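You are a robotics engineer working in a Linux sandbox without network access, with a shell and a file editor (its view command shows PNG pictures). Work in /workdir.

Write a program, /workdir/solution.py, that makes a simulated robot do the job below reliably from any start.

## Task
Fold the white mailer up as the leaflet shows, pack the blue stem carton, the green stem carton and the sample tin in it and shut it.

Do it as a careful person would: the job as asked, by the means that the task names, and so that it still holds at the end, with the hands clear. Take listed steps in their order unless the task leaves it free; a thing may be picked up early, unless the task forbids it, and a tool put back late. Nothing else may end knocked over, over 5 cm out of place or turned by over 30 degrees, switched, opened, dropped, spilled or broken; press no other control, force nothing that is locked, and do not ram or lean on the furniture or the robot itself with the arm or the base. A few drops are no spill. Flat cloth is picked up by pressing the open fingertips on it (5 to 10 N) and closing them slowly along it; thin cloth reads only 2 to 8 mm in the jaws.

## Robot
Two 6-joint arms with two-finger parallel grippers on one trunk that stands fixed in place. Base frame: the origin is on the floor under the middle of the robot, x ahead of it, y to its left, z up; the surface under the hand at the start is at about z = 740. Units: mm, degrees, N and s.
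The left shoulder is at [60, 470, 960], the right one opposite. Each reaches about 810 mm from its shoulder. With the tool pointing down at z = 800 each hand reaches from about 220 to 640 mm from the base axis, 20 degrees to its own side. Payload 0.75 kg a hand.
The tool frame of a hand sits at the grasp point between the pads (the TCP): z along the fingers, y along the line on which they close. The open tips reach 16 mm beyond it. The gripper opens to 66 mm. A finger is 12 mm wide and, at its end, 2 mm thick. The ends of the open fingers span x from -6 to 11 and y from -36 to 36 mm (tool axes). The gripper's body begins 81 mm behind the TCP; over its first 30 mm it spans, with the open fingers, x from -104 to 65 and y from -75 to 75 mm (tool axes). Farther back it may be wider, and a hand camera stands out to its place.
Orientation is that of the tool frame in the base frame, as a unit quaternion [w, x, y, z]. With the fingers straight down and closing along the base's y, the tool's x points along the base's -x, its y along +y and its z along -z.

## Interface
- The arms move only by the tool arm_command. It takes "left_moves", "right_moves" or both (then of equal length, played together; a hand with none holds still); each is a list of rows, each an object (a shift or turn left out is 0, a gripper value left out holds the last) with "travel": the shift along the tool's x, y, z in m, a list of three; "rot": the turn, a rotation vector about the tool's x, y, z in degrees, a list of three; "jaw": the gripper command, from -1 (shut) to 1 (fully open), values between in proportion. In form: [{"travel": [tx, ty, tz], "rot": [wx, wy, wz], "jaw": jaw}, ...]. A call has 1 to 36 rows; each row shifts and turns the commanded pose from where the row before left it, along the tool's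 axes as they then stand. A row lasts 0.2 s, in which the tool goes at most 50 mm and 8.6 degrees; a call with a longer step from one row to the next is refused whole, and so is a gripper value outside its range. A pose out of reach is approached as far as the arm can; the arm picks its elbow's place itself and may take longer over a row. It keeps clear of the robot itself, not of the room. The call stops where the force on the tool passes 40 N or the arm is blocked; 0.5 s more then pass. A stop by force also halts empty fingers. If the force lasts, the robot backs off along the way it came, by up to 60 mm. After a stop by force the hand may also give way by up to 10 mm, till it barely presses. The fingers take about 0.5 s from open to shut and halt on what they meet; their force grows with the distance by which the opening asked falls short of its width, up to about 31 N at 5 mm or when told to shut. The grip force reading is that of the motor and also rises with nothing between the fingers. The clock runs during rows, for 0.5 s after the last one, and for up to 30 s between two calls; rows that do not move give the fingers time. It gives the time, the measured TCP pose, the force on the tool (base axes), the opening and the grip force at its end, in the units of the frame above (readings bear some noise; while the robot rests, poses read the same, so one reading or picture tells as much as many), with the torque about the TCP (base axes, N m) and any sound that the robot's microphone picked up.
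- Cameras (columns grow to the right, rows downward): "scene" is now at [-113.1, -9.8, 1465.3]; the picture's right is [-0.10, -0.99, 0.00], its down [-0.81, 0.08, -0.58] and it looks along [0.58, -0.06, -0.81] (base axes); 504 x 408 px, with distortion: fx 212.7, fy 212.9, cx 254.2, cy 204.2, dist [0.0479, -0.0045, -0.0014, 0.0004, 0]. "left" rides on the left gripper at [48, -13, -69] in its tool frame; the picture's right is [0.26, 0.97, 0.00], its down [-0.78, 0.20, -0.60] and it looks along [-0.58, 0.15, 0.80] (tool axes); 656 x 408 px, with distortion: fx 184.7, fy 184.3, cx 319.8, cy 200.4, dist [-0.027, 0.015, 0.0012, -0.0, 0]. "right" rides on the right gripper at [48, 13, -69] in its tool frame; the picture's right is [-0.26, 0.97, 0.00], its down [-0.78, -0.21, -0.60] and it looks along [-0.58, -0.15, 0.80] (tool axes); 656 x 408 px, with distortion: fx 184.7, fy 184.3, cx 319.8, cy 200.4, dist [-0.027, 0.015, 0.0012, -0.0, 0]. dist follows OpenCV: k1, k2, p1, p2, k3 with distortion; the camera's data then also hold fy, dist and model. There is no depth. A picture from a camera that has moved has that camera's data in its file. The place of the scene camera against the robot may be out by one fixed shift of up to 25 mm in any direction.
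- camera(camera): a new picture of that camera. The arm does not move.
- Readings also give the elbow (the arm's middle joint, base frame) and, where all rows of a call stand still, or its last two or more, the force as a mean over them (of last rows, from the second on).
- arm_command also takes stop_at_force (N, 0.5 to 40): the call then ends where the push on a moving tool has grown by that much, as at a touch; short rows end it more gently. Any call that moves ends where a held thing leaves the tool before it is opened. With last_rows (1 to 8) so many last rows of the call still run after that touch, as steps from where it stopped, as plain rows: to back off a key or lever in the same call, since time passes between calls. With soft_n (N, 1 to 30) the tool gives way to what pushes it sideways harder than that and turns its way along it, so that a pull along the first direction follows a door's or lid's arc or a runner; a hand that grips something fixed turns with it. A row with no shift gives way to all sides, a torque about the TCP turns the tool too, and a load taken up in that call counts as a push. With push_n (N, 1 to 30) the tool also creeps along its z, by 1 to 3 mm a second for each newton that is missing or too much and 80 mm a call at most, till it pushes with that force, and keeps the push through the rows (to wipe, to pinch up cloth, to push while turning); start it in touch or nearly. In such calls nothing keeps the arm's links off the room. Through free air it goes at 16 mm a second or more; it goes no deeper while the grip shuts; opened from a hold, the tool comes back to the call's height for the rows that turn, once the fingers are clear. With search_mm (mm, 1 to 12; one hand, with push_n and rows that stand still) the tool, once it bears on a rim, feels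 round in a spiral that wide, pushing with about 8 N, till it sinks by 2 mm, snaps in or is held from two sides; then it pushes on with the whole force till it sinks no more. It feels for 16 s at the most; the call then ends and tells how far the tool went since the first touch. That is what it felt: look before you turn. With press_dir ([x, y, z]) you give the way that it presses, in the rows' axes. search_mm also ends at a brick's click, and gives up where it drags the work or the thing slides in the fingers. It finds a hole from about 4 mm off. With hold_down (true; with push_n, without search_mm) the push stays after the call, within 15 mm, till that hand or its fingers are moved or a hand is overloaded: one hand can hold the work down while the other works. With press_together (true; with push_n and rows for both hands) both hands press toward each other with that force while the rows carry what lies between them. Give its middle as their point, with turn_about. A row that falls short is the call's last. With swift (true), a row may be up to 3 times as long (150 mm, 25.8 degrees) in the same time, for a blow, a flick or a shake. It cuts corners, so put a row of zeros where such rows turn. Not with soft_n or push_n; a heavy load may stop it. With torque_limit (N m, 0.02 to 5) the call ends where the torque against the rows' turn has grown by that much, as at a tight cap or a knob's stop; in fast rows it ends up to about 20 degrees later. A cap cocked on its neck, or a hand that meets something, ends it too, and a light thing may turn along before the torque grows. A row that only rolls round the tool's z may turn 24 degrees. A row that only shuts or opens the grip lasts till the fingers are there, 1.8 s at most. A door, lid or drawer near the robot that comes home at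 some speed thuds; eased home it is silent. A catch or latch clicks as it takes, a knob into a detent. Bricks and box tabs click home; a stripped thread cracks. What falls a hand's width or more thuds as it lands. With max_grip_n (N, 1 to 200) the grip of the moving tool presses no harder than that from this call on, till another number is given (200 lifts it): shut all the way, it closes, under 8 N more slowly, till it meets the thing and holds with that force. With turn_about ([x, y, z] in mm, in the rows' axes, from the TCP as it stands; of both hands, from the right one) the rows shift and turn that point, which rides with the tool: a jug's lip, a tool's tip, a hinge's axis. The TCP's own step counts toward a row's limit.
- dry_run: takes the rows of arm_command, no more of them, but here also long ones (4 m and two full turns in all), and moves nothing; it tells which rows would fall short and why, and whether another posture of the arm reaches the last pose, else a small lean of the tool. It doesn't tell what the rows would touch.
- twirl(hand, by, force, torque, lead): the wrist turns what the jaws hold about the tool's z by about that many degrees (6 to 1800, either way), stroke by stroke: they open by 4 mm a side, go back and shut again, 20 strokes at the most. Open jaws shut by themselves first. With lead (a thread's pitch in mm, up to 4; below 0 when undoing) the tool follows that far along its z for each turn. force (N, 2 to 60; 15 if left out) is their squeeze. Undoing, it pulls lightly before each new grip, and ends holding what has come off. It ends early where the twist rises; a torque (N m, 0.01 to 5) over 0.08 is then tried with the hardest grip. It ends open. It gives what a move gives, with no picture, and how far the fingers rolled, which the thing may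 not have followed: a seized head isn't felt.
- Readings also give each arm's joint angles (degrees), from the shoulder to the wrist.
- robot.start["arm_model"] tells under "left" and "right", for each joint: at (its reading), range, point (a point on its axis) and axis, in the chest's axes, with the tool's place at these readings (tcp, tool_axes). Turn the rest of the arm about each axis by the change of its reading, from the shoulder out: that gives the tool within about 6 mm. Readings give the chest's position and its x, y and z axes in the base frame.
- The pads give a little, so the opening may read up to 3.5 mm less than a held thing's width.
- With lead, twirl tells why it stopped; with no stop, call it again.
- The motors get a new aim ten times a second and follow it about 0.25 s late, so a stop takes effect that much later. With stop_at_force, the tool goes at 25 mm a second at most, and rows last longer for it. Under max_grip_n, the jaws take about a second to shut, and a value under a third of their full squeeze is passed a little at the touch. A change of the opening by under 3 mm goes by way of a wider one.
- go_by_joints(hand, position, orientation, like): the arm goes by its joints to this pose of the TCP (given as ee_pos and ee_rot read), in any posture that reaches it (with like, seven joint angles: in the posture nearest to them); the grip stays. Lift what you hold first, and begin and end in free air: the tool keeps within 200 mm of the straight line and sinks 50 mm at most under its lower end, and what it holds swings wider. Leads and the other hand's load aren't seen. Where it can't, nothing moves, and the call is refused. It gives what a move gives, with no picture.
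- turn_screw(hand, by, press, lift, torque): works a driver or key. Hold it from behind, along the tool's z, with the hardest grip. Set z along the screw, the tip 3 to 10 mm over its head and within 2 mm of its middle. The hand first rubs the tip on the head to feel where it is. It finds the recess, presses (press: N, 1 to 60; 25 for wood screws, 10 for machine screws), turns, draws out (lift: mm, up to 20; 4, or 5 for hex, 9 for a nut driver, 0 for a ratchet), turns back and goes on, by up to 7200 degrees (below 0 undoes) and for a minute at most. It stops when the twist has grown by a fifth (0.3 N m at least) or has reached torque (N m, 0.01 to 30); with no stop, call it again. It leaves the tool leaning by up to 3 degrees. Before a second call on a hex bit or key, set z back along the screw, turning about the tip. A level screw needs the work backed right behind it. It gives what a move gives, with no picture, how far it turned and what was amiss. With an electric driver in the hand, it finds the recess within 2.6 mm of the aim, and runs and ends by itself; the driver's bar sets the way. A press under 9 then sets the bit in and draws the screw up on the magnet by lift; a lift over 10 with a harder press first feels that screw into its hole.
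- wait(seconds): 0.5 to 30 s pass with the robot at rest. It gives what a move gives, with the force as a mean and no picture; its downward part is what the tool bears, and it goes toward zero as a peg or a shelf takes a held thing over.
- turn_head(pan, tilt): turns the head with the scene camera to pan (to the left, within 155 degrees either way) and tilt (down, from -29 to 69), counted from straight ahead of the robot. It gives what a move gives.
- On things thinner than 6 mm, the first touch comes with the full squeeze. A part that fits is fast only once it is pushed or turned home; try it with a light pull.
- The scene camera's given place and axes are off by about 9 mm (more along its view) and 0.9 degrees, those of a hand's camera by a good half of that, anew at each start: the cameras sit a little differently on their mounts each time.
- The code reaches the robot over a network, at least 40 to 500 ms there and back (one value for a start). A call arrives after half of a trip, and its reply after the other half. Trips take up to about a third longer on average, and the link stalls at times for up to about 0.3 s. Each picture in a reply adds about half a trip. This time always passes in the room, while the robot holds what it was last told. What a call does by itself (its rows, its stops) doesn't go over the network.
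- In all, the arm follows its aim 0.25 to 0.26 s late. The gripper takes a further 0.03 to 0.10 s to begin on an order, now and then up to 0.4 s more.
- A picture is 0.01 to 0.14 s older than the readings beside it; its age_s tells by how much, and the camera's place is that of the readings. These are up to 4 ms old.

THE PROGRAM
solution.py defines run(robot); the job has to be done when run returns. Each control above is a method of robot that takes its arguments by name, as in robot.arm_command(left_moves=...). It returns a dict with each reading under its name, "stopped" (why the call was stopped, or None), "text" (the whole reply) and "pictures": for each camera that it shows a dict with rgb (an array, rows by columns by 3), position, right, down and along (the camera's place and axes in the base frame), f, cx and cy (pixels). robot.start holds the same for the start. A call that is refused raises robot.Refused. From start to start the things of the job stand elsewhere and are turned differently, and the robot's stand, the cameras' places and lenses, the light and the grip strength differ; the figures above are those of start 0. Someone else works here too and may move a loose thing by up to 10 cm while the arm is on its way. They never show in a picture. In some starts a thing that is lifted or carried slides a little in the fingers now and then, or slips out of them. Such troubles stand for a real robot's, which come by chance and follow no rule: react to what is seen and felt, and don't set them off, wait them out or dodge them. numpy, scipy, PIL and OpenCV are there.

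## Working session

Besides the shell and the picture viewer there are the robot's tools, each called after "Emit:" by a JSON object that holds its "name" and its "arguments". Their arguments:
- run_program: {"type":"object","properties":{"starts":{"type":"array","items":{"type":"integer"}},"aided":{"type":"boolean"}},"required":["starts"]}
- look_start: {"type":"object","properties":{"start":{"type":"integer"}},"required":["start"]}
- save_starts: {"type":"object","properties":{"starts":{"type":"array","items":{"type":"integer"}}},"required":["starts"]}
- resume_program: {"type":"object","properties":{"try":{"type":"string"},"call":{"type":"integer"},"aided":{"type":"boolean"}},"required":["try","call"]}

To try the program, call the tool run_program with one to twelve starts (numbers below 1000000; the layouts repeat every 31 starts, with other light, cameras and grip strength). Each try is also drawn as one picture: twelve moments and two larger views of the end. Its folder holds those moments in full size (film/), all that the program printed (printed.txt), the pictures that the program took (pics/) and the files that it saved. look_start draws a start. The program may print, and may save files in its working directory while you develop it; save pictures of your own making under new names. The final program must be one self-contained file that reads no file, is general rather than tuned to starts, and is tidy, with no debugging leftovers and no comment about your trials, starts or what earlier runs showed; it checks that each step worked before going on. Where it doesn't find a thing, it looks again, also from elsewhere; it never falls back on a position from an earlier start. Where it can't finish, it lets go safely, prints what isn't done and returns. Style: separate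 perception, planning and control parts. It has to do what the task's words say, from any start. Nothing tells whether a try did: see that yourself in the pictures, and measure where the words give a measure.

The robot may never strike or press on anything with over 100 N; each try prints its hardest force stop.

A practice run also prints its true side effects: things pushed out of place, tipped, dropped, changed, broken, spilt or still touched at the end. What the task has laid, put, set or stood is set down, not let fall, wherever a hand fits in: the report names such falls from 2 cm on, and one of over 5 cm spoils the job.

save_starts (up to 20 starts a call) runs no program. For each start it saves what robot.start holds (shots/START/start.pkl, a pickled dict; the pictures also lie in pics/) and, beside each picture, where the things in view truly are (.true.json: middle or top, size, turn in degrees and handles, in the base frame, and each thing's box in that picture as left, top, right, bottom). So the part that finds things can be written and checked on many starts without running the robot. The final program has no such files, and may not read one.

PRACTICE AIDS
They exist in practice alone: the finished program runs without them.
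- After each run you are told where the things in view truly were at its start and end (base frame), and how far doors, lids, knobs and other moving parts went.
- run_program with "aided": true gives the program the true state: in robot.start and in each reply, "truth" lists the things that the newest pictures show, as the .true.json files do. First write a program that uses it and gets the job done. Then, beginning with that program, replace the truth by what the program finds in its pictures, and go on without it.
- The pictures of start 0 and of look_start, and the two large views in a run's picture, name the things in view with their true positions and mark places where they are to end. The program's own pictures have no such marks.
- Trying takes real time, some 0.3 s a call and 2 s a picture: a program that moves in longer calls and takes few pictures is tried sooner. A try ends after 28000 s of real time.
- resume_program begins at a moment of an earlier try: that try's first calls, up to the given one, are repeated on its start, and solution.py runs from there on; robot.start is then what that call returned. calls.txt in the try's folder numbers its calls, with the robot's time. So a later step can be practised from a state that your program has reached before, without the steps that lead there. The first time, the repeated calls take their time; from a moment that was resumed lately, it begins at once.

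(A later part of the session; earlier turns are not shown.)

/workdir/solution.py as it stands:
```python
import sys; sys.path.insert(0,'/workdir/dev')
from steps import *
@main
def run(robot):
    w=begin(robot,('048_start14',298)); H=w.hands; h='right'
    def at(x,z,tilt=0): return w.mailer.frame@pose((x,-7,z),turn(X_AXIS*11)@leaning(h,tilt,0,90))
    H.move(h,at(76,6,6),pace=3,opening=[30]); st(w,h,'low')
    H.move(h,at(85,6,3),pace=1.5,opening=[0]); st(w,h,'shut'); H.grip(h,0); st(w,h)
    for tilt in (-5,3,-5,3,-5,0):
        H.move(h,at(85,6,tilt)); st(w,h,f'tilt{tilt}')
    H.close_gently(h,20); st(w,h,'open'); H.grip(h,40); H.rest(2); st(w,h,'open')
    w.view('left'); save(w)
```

Emit:
{"name": "resume_program", "arguments": {"try": "048_start14", "call": 298, "aided": true}}

```text
start 14: the program ran to its end; ended at 684 s after 13 calls; force stops 0; side effects: stem mailer is still touched; picture: runs/049_start14/film.png
truly, at the start (base frame, mm): white mailer middle [390.0, -103.0, 741.0], turned -97.0 degrees; blue stem carton middle [433.0, 169.0, 749.0], turned 9.0 degrees; white mailer inside top [394.0, -104.0, 743.0], turned -97.0 degrees; green stem carton middle [411.0, -459.0, 749.0], turned -29.0 degrees; sample tin middle [474.0, -349.0, 748.0], turned -98.0 degrees; white mailer right inner wall middle [365.0, -291.0, 741.0], turned to 0.0 degrees (shut 90.0, open 0.0); white mailer right wall top middle [370.0, -257.0, 741.0], turned to 0.0 degrees (shut 90.0, open 0.0); white mailer right outer wall middle [374.0, -222.0, 741.0], turned to -0.0 degrees (shut 90.0, open 0.0); white mailer right front ear middle [292.0, -200.0, 741.0], turned to -0.0 degrees (shut 90.0, open 0.0); white mailer right back ear middle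 [459.0, -222.0, 741.0], turned to 0.0 degrees (shut 90.0, open 0.0); white mailer left front ear middle [321.0, 16.0, 741.0], turned to -0.0 degrees (shut 90.0, open 0.0); white mailer right lid wing middle [545.0, -225.0, 741.0], turned to 0.0 degrees (shut 90.0, open 0.0); white mailer left outer wall middle [405.0, 16.0, 741.0], turned to -0.0 degrees (shut 90.0, open 0.0); white mailer left wall top middle [410.0, 50.0, 741.0], turned to 0.0 degrees (shut 90.0, open 0.0); white mailer front wall middle [305.0, -92.0, 741.0], turned to 0.0 degrees (shut 90.0, open 0.0); white mailer back wall middle [475.0, -114.0, 741.0], turned to -0.0 degrees (shut 90.0, open 0.0)
truly, at the end (base frame, mm): white mailer middle [399.0, -12.0, 741.0], turned -86.0 degrees; blue stem carton middle [558.0, 166.0, 749.0], turned 0.0 degrees; white mailer inside top [403.0, -12.0, 743.0], turned -86.0 degrees; green stem carton middle [411.0, -459.0, 749.0], turned -29.0 degrees; sample tin middle [474.0, -349.0, 748.0], turned -98.0 degrees; white mailer right outer wall middle [405.0, -100.0, 773.0], turned to 89.6 degrees (shut 90.0, open 0.0); white mailer right front ear middle [374.0, -99.0, 772.0], turned to 89.5 degrees (shut 90.0, open 0.0); white mailer right inner wall middle [404.0, -93.0, 775.0], turned to 98.6 degrees (shut 90.0, open 0.0); white mailer right wall top middle [405.0, -97.0, 805.0], turned to 80.7 degrees (shut 90.0, open 0.0); white mailer right back ear middle [436.0, -94.0, 773.0], turned to 89.5 degrees (shut 90.0, open 0.0); white mailer left front ear middle [330.0, 92.0, 771.0], turned to -15.2 degrees (shut 90.0, open 0.0); white mailer left outer wall middle [390.0, 108.0, 742.0], turned to 0.8 degrees (shut 90.0, open 0.0); white mailer front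 wall middle [344.0, -16.0, 773.0], turned to 88.7 degrees (shut 90.0, open 0.0); white mailer left wall top middle [388.0, 143.0, 742.0], turned to 0.5 degrees (shut 90.0, open 0.0); white mailer back wall middle [454.0, -8.0, 773.0], turned to 87.1 degrees (shut 90.0, open 0.0); white mailer right lid wing middle [464.0, -108.0, 857.0], turned to 1.2 degrees (shut 90.0, open 0.0)
truly, parts that move: white mailer right inner wall turns from 90 (shut) to 0 (open) degrees: 0 at the start, 0 to 109.8 on the way, 98.6 at the end; white mailer right wall top turns from 90 (shut) to 0 (open) degrees: 0 at the start, 0 to 98.4 on the way, 80.7 at the end; white mailer right outer wall turns from 90 (shut) to 0 (open) degrees: -0 at the start, -0 to 90.4 on the way, 89.6 at the end; white mailer right front ear turns from 90 (shut) to 0 (open) degrees: -0 at the start, -0 to 92.3 on the way, 89.5 at the end; white mailer right back ear turns from 90 (shut) to 0 (open) degrees: 0 at the start, 0 to 90 on the way, 89.5 at the end; white mailer left front ear turns from 90 (shut) to 0 (open) degrees: -0 at the start, -15.2 to -0 on the way, -15.2 at the end; white mailer right lid wing turns from 90 (shut) to 0 (open) degrees: 0 at the start, 0 to 1.2 on the way, 1.2 at the end; white mailer left outer wall turns from 90 (shut) to 0 (open) degrees: -0 at the start, -0 to 0.9 on the way, 0.8 at the end
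```

```bash
cd /workdir; ./o
```

```text
== /workdir/runs/049_start14
resumed 667.80 667.80 0.02
299 low 89.00 98.20 59.70 tilt 0 tip [74.2 -7.4  8.4] lean 6.20 w 32.40 F [-4.  3.  6.] 0.40
300 shut 90.00 70.20 109.80 tilt 0 tip [84.4 -6.7  8. ] lean 3.10 w 8.60 F [ 4. -3.  4.] 18.80
301  90.00 70.40 109.70 tilt 0 tip [84.5 -6.7  8. ] lean 3.00 w 8.60 F [ 5. -4.  6.] 18.70
302 tilt-5 90.30 79.20 101.10 tilt 0 tip [84.9 -6.8  7.5] lean -4.70 w 8.80 F [10. -7.  3.] 19.50
303 tilt3 89.70 78.70 101.60 tilt 0 tip [84.4 -7.3  7. ] lean 2.90 w 8.60 F [-14.  11.  -7.] 18.70
  >> 304 heard: click, click
304 tilt-5 90.30 80.20 100.20 tilt 0 tip [85.1 -7.8  7.1] lean -4.60 w 8.80 F [11. -9.  4.] 19.70
305 tilt3 89.70 80.30 100.10 tilt 0 tip [84.7 -7.7  6.7] lean 2.70 w 8.60 F [-12.  10.  -8.] 18.90
306 tilt-5 90.40 80.50 99.90 tilt 0 tip [85.3 -8.   6.5] lean -4.60 w 8.80 F [ 12. -10.   5.] 18.90
307 tilt0 89.70 80.60 99.80 tilt 0 tip [84.9 -8.6  6.4] lean -0.00 w 8.40 F [-13.  10.  -8.] 18.20
308 open 89.60 80.70 98.60 tilt 0 tip [85.4 -8.4  7.2] lean 0.40 w 20.40 F [-6.  4. -7.] 0.10
310 open 89.60 80.70 98.60 tilt 0 tip [86.  -7.9  8.1] lean 0.30 w 40.40 F [-6.  5. -6.] 0.00
CHECKPOINT  049_start14 311
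18:13:07
```

```bash
cd /workdir; cat src/30_vision.py
```

```text
# ======================================================================
# Perception: pictures, and the mailer's edges in them
# ======================================================================


def reported_camera(picture):
    left, _, right = np.linalg.svd(np.c_[picture["right"], picture["down"], picture["along"]])
    return pose(picture["position"], left @ right)


class View:
    """A picture with its camera's place and a mask of what the robot hides."""

    def __init__(self, picture, camera, spread):
        self.rgb = np.asarray(picture["rgb"])
        self.shade = np.log(gaussian_filter(self.rgb.mean(2), 0.6) + 40)
        self.focal = np.array([picture["f"], picture.get("fy", picture["f"])])
        self.centre = np.array([picture["cx"], picture["cy"]])
        self.distortion = np.array(picture.get("dist", np.zeros(5)), float)
        self.camera, self.reported = camera, reported_camera(picture)
        self.spread = np.repeat(spread, 3).astype(float)
        self.robot_depth = np.full(self.shade.shape, np.inf, np.float32)

    def with_shade(self, shade):
        other = copy.copy(self)
        other.shade = shade
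        return other

    def pixels(self, points, camera=None):
        local = apply(inverse(self.camera if camera is None else camera), points)
        depth = np.maximum(local[..., 2], np.hypot(local[..., 0], local[..., 1]) / 2.6 + 1e-6)
        x, y = local[..., 0] / depth, local[..., 1] / depth
        k1, k2, p1, p2, k3 = self.distortion
        r2 = x * x + y * y
        radial = 1 + r2 * (k1 + r2 * (k2 + r2 * k3))
        return np.stack([x * radial + 2 * p1 * x * y + p2 * (r2 + 2 * x * x),
                         y * radial + 2 * p2 * x * y + p1 * (r2 + 2 * y * y)], -1) * self.focal + self.centre

    def hide(self, blocks, margin=3):
        """Note convex blocks of the robot that may stand in front of things."""
        share = np.linspace(0, 1, 9)[:, None, None, None]
        for block in blocks:
            points = (share * block[:, None] + (1 - share) * block[None]).reshape(-1, 3)
            local = apply(inverse(self.camera), points)
            ahead = local[:, 2] > 1
            if ahead.sum() < 3:
                continue
            hull = cv2.convexHull(np.round(self.pixels(points[ahead])).astype(np.int32))
            cover = cv2.fillConvexPoly(np.zeros(self.shade.shape, np.uint8), hull, 1)
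            cover = cv2.polylines(cover, [hull], True, 1, 2 * margin) > 0
            self.robot_depth[cover] = np.minimum(self.robot_depth[cover], np.linalg.norm(local[ahead], axis=1).min())

    def shows(self, points, camera=None):
        """Which points lie in the picture and not behind the robot."""
        camera = self.camera if camera is None else camera
        column, row = np.moveaxis(np.round(self.pixels(points, camera)).astype(int), -1, 0)
        height, width = self.shade.shape
        inside = (column > 2) & (column < width - 3) & (row > 2) & (row < height - 3)
        depth = self.robot_depth[row.clip(0, height - 1), column.clip(0, width - 1)]
        return inside & (np.linalg.norm(points - camera[:3, 3], axis=-1) < depth)

    def across(self, points, along, outward, camera=None):
        """Pixels of edge points, and the edges' outward normals in the picture."""
        pixels = self.pixels(points, camera)
        normals = unit(self.pixels(points + along, camera) - pixels)[:, ::-1] * (1, -1)
        flip = np.sign(((self.pixels(points + outward, camera) - pixels) * normals).sum(1))
        return pixels, normals * flip[:, None]


def sample(image, pixels):
    return map_coordinates(image, [pixels[..., 1], pixels[..., 0]], order=1, mode="nearest")


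def outline_samples(outline, spacing):
    """Points along a closed anticlockwise outline, with their tangents and outward normals."""
    points, tangents = [], []
    for start, end in zip(outline, np.roll(outline, -1, 0)):
        count = max(1, round(np.linalg.norm(end - start) / spacing))
        points += [start + (end - start) * (index + 0.5) / count for index in range(count)]
        tangents += [unit(end - start)] * count
    points, tangents = (np.pad(np.array(part), ((0, 0), (0, 1))) for part in (points, tangents))
    return points, tangents, np.cross(tangents, UP)


class CardEdges:
    """Sample points on the cut edges and creases of all panels."""

    def __init__(self, spacing=3.5):
        parts = []
        for index, (name, panel) in enumerate(PANELS.items()):
            joined = [other for key, other in PANELS.items() if key == panel.parent or other.parent == name]
            for outline in [panel.outline] + (SLOTS if name == "floor" else []):
                points, along, outward = outline_samples(outline, spacing)
                crease = np.any([other.outside_by(points + 0.5 * outward) < 0 for other in joined], 0)
                parts.append((points, along, outward, crease, np.full(len(points), index)))
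        self.points, self.along, self.outward, self.crease, self.panel = map(np.concatenate, zip(*parts))
        self.moved_by = np.zeros((len(PANELS), len(CREASES)), bool)
        for index, name in enumerate(PANELS):
            while name != "floor":
                self.moved_by[index, CREASES.index(name)] = True
                name = PANELS[name].parent

    def seen(self, frames, view, camera):
        """The samples that a camera sees, on the faces turned toward it."""
        own = np.array(list(frames.values()))[self.panel]
        along, outward, points = (np.einsum("nij,nj->ni", own[:, :3, :3], part)
                                  for part in (self.along, self.outward, self.points))
        points = points + own[:, :3, 3]
        facing = (unit(camera[:3, 3] - points) * own[:, :3, 2]).sum(1)
        points = points + own[:, :3, 2] * (HALF_THICK * np.sign(facing))[:, None]
        index = np.flatnonzero(view.shows(points, camera) & (np.abs(facing) > 0.12) & ~self.crease)
        index = index[~behind_card(frames, camera[:3, 3], points[index], self.panel[index])]
        return index, points[index], along[index], outward[index]


def behind_card(frames, eye, points, own_panel=-1):
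    """Which points a panel of the mailer hides from the eye."""
    hidden = np.zeros(len(points), bool)
    for index, (name, frame) in enumerate(frames.items()):
        start, ends = apply(inverse(frame), eye), apply(inverse(frame), points)
        crossing = np.flatnonzero((ends[:, 2] * start[2] < 0) & (own_panel != index))
        hits = start + (ends[crossing] - start) * (start[2] / (start[2] - ends[crossing, 2]))[:, None]
        hidden[crossing] |= PANELS[name].outside_by(hits) < 1.0
    return hidden


EDGES = CardEdges()


def find_steps(view, pixels, normals, reach):
    """Along each normal, the offset and strength of the best step from light to dark."""
    pitch = 0.25 if reach < 5 else 0.5
    offsets = np.arange(-reach - 1, reach + 1.01, pitch)
    profiles = np.exp(sample(view.shade, pixels[:, None] + normals[:, None] * offsets[:, None]))
    slopes = -gaussian_filter1d(profiles, 0.5 / pitch, axis=1, order=1, mode="nearest") / pitch
    slopes /= profiles.max(1, keepdims=True)
    peaks = np.zeros_like(slopes)
    peaks[:, 1:-1] = slopes[:, 1:-1] * (slopes[:, 1:-1] >= np.maximum(slopes[:, :-2], slopes[:, 2:]))
    best = (np.sqrt(peaks.clip(0, 0.12)) * np.exp(-0.4 * (offsets / reach) ** 2)).argmax(1)
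    return offsets[best], peaks[np.arange(len(best)), best]


def pull_on_points(view, camera, points, normals):
    """How far each pixel moves along its normal when its point moves along x, y and z."""
    pixels = view.pixels(points, camera)
    return np.stack([((view.pixels(points + 0.1 * axis, camera) - pixels) * normals).sum(1) * 10
                     for axis in np.eye(3)], 1)


class Fit:
    """The mailer's model, and the cameras' places, drawn onto the edges in some views."""

    def __init__(self, views, guess, spread, reaches=(10, 7, 5, 3, 2, 2)):
        self.views, self.mailer = views, Mailer(guess)
        self.camera_steps = np.zeros((len(views), 6))
        self.guess = np.array([guess[name] for name in FREEDOMS])
        spreads = [[spread.get(name, 1e-3) for name in FREEDOMS]] + [view.spread for view in views]
        self.prior = np.concatenate(spreads) ** -2.0
        for reach in reaches:
            self.improve(reach)

    @property
    def cameras(self):
        return [nudged(view.camera, step) for view, step in zip(self.views, self.camera_steps)]

    def improve(self, reach):
        count = len(FREEDOMS)
        values = np.array([self.mailer[name] for name in FREEDOMS])
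        self.information = np.diag(self.prior)
        gradient = -self.prior * np.r_[values - self.guess, self.camera_steps.ravel()]
        frames = self.mailer.panel_frames()
        pivots = np.array([apply(frames[name], PANELS[name].pivot) for name in CREASES])
        axes = np.array([frames[name][:3, :3] @ PANELS[name].axis for name in CREASES])
        self.expected, self.found = np.zeros((2, len(PANELS)))
        for number, (view, camera) in enumerate(zip(self.views, self.cameras)):
            index, points, along, outward = EDGES.seen(frames, view, camera)
            if len(index) == 0:
                continue
            pixels, normals = view.across(points, along, outward, camera)
            offsets, strength = find_steps(view, pixels, normals, reach)
            pull = pull_on_points(view, camera, points, normals)
            rows = np.zeros((len(index), len(self.prior)))
            rows[:, :6] = np.c_[pull, np.cross(points - frames["floor"][:3, 3], pull)]
            swing = np.einsum("nkj,nj->nk", np.cross(axes, points[:, None] - pivots), pull)
            rows[:, 6:count] = swing * EDGES.moved_by[EDGES.panel[index]]
            rows[:, 3:count] *= RAD
            first = count + 6 * number
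            rows[:, first:first + 6] = -np.c_[pull, np.cross(points - camera[:3, 3], pull) * RAD]
            scale = max(0.5, reach / 3)
            weights = np.clip(strength / 0.05, 0, 1) / (1 + (offsets / scale) ** 2) ** 2 / (2 * scale) ** 2
            self.information += rows.T @ (rows * weights[:, None])
            gradient += rows.T @ (weights * offsets)
            self.expected += np.bincount(EDGES.panel[index], minlength=len(PANELS))
            self.found += np.bincount(EDGES.panel[index], (strength > 0.02) & (np.abs(offsets) < 1.3), len(PANELS))
        step = np.linalg.solve(self.information, gradient)
        self.mailer = Mailer(zip(FREEDOMS, values + step[:count]))
        self.camera_steps += step[count:].reshape(-1, 6)

    @property
    def agreement(self):
        """The share of the edges in view that lie where the model has them."""
        return self.found.sum() / max(self.expected.sum(), 1)


def slopes_of(image, blur):
    """The image's gradient, with strong edges levelled off."""
    slopes = np.array([gaussian_filter(image, blur, order=order) for order in ((0, 1), (1, 0))]) * blur
    return slopes / (np.hypot(*slopes) + 0.04)


def find_flat_blank(view):
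    """Search the whole table for the outline of the flat blank."""
    cell, half = 4.0, 75
    xs, ys = np.arange(-100, 950, cell), np.arange(-800, 650, cell)
    grid = np.stack([*np.meshgrid(xs, ys), np.full((len(ys), len(xs)), TABLE_Z)], -1)
    slopes = (slopes_of(sample(view.shade, view.pixels(grid)), 1.5) * view.shows(grid)).astype(np.float32)
    beside = EDGES.points + 5 * EDGES.outward
    free = np.all([panel.outside_by(beside) > 0 for panel in PANELS.values()], 0)
    found = []
    for yaw in np.arange(-180, 180, 3.0):
        cells = np.round(EDGES.points[free] @ turn(UP * yaw).T / cell).astype(int) + half
        pattern = np.zeros((2, 2 * half + 1, 2 * half + 1), np.float32)
        pattern[:, cells[:, 1], cells[:, 0]] = -(EDGES.outward[free] @ turn(UP * yaw).T)[:, :2].T
        score = sum(cv2.matchTemplate(slope, part, cv2.TM_CCORR) for slope, part in zip(slopes, pattern))
        row, column = np.unravel_index(score.argmax(), score.shape)
        found.append((score.max() / np.hypot(*pattern).sum(), xs[column + half], ys[row + half], yaw))
    _, x, y, yaw = max(found)
    return Fit([view], Mailer({"x": x, "y": y, "yaw": yaw}), {"x": 50, "y": 50, "yaw": 10}, (5, 4, 3, 2, 2))


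def locate_camera(view, mailer):
    """Find where a hand's camera truly is from the flat blank that it sees."""
    _, points, along, outward = EDGES.seen(mailer.panel_frames(), view, view.camera)
    slopes = slopes_of(view.shade, 2.5) * np.isinf(view.robot_depth)
    _, normals = view.across(points, along, outward)
    angles = np.arange(-2.5 * view.spread[3], 2.51 * view.spread[3], 1.25)

    def score(step):
        pixels = view.pixels(points[::2], nudged(view.camera, step))
        return -sum(sample(slope, pixels) @ normal for slope, normal in zip(slopes, normals[::2].T))

    view.camera = nudged(view.camera, max((np.r_[0, 0, 0, view.camera[:3, :3] @ lean]
                                           for lean in cuboid(angles, angles, (-6, -3, 0, 3, 6))), key=score))
    view.spread = np.repeat((20.0, 5.0), 3)
    return Fit([view], mailer, {}, (14, 10, 8, 6, 4, 3, 2, 2))


def locate_fingers(views, mount, opening):
    """Find a camera's place on its hand from the outline of the open fingertips."""
    near, far = np.array([4.85, 0, 0]), np.array([-4.85, 0, 0])
    edges = [(near, near + (7.2, 11.9, -30), (1, 1, 0.5)), (far, far + (-10.7, 2.8, -30), (-1, -1, 0)),
             (near, far, (0, -1, 1))]
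    samples = [((start + (end - start) * share + (0, opening / 2, 0)) * (1, side, 1),
                unit(end - start) * (1, side, 1), np.multiply(outward, (1, side, 1)))
               for start, end, outward in edges for side in (-1, 1) for share in np.linspace(0.15, 0.85, 10)]
    points, along, outward = map(np.array, zip(*samples))
    view = views[0].with_shade(np.percentile([other.shade for other in views], 80, axis=0))
    slopes = slopes_of(view.shade, 2.0)
    _, normals = view.across(points, along, -outward, mount)
    shifts = cuboid(*[np.arange(-15, 15.1, 1.0)] * 3)
    pixels = view.pixels(points - shifts[:, None], mount)
    scores = -sum(sample(slope, pixels) @ normal for slope, normal in zip(slopes, normals.T))
    step = np.r_[shifts[scores.argmax()], 0, 0, 0]
    prior = np.repeat((20.0, 1.0), 3) ** -2
    for reach in (4, 3, 2, 2):
        camera = nudged(mount, step)
        pixels, normals = view.across(points, along, -outward, camera)
        offsets, strength = find_steps(view, pixels, normals, reach)
        pull = pull_on_points(view, camera, points, normals)
        rows = -np.c_[pull, np.cross(points - camera[:3, 3], pull) * RAD]
        weights = np.clip(strength / 0.05, 0, 1) / (1 + offsets ** 2) ** 2
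        information = rows.T @ (rows * weights[:, None]) + np.diag(prior)
        step += np.linalg.solve(information, rows.T @ (weights * offsets) - prior * step)
    return nudged(mount, step), information, weights.mean()


class Calibration:
    """Learns both arms' errors from where their cameras were found to be."""

    def __init__(self, models, mailer):
        self.models, self.mailer, self.first_guess = models, mailer, mailer
        self.sightings, self.mounts = [], {}

    @staticmethod
    def weight(information, floor):
        covariance = np.linalg.inv(information) + np.diag(np.repeat(floor, 3) ** 2)
        return np.linalg.cholesky(np.linalg.inv(covariance)).T

    def add_sighting(self, hand, joints, fit):
        on_blank = inverse(fit.mailer.frame) @ fit.cameras[0]
        self.sightings.append((hand, joints, on_blank, self.weight(fit.information[-6:, -6:], (0.3, 0.08))))

    def add_mount(self, hand, mount, information):
        self.mounts[hand] = mount, self.weight(information, (0.1, 0.02))

    def unpack(self, values):
        place = {name: self.first_guess[name] + value for name, value in zip(("x", "y", "yaw"), values)}
        return self.first_guess.changed(place), dict(zip(HANDS, values[3:].reshape(2, -1)))

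    def misfit(self, values):
        mailer, errors = self.unpack(values)
        frame = mailer.frame
        parts = [values[:3] / (20, 20, 3)] + [errors[hand] / ArmModel.ERROR_SPREAD for hand in HANDS]
        parts += [weight @ difference(self.models[hand].mount(errors[hand]), mount)
                  for hand, (mount, weight) in self.mounts.items()]
        parts += [weight @ difference(self.models[hand].camera(joints, errors[hand]), frame @ on_blank)
                  for hand, joints, on_blank, weight in self.sightings]
        return np.concatenate(parts)

    def solve(self):
        """Update the arms' models and the blank's place; give each sighting's misfit."""
        place = [self.mailer[name] - self.first_guess[name] for name in ("x", "y", "yaw")]
        values = np.concatenate([place] + [self.models[hand].errors for hand in HANDS])
        for tolerance in (np.inf, 6, 3):
            misfit = self.misfit(values)
            rows = np.array([self.misfit(values + 0.01 * axis) - misfit for axis in np.eye(len(values))]).T * 100
            weights = 1 / np.sqrt(1 + (misfit / tolerance) ** 2)
            values -= np.linalg.lstsq(rows * weights[:, None], misfit * weights, rcond=None)[0]
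        self.mailer, errors = self.unpack(values)
        for hand in HANDS:
            self.models[hand].errors = errors[hand]
        return np.sqrt((self.misfit(values)[-6 * len(self.sightings):].reshape(-1, 6) ** 2).mean(1))
```

```bash
cd /workdir; ls runs/047_start14/pics runs/049_start14/pics runs/046_start14/pics | tr '\n' ' '; cat dev/mont.py; cat dev/dry.py
```

```text
runs/046_start14/pics: 250_scene.json 250_scene.png 254_right.json 254_right.png 273_right.json 273_right.png 274_left.json 274_left.png 287_right.json 287_right.png 288_left.json 288_left.png 291_right.json 291_right.png 301_right.json 301_right.png 302_scene.json 302_scene.png 311_right.json 311_right.png 312_left.json 312_left.png 325_left.json 325_left.png  runs/047_start14/pics: 328_left.json 328_left.png 330_right.json 330_right.png 340_right.json 340_right.png 341_left.json 341_left.png 342_scene.json 342_scene.png 358_left.json 358_left.png 363_right.json 363_right.png 364_left.json 364_left.png 365_scene.json 365_scene.png  runs/049_start14/pics: 364_left.json 364_left.png import sys,glob,os
from PIL import Image,ImageDraw
def mont(files,cols=2,scale=1.0,out='/workdir/pics/m.png',gamma=1.0):
    ims=[]
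    for f in files:
        im=Image.open(f).convert('RGB')
        if f.endswith('left.png') or f.endswith('right.png'): im=im.rotate(180)
        if gamma!=1: im=im.point(lambda v:255*(v/255)**gamma)
        im=im.resize((int(im.width*scale),int(im.height*scale)),Image.LANCZOS)
        ImageDraw.Draw(im).text((3,3),os.path.basename(f),fill=(255,255,0)); ims.append(im)
    w=max(i.width for i in ims);h=max(i.height for i in ims)
    W=Image.new('RGB',(w*min(cols,len(ims)),h*((len(ims)+cols-1)//cols)))
    for i,im in enumerate(ims): W.paste(im,((i%cols)*w,(i//cols)*h))
    W.save(out)
if __name__=='__main__':
    mont(sys.argv[4:],int(sys.argv[1]),float(sys.argv[2]),gamma=float(sys.argv[3]))
"""kinematic dry run of solution.py"""
import sys,os; sys.path.insert(0,'/workdir/dev'); os.makedirs('/tmp/dry',exist_ok=True); os.chdir('/tmp/dry')
import dv; from dv import *
def send(self,rows,**o):
    self.robot.n+=(len(next(iter(rows.values())))+35)//36
    for h,r in rows.items():
        self[h].joints=self[h].goal.copy()
        for x,_ in r:
            if 'jaw' in x: self[h].opening=(x['jaw']+1)*33
    return True
sol.Hands.send=send; sol.Hands.rest=lambda s,t=0:None; sol.Workplace.view=lambda *a,**k:None
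def look(w,*a,**k):
    if dv.DRY: w.mailer=w.mailer.changed(dv.DRY.pop(0))
sol.Workplace.look=look; sol.Workplace.trace=lambda w,h,p,n,**o:w.hands.move(h,*p,**o)
dv.tips=dv.save=dv.tell=lambda *a:None
class R: start={}; Refused=Exception
g={}; exec(compile(open('/workdir/solution.py').read(),'solution.py','exec'),g); g['run'](R)
dv.P('dry end'); print(open('out.txt').read())
```

```bash
cd /workdir; python3 dev/mont.py 2 1 1 runs/046_start14/pics/{287_right,288_left,302_scene}.png runs/047_start14/pics/{363_right,364_left}.png runs/049_start14/pics/364_left.png
```

```text
(no output)
```

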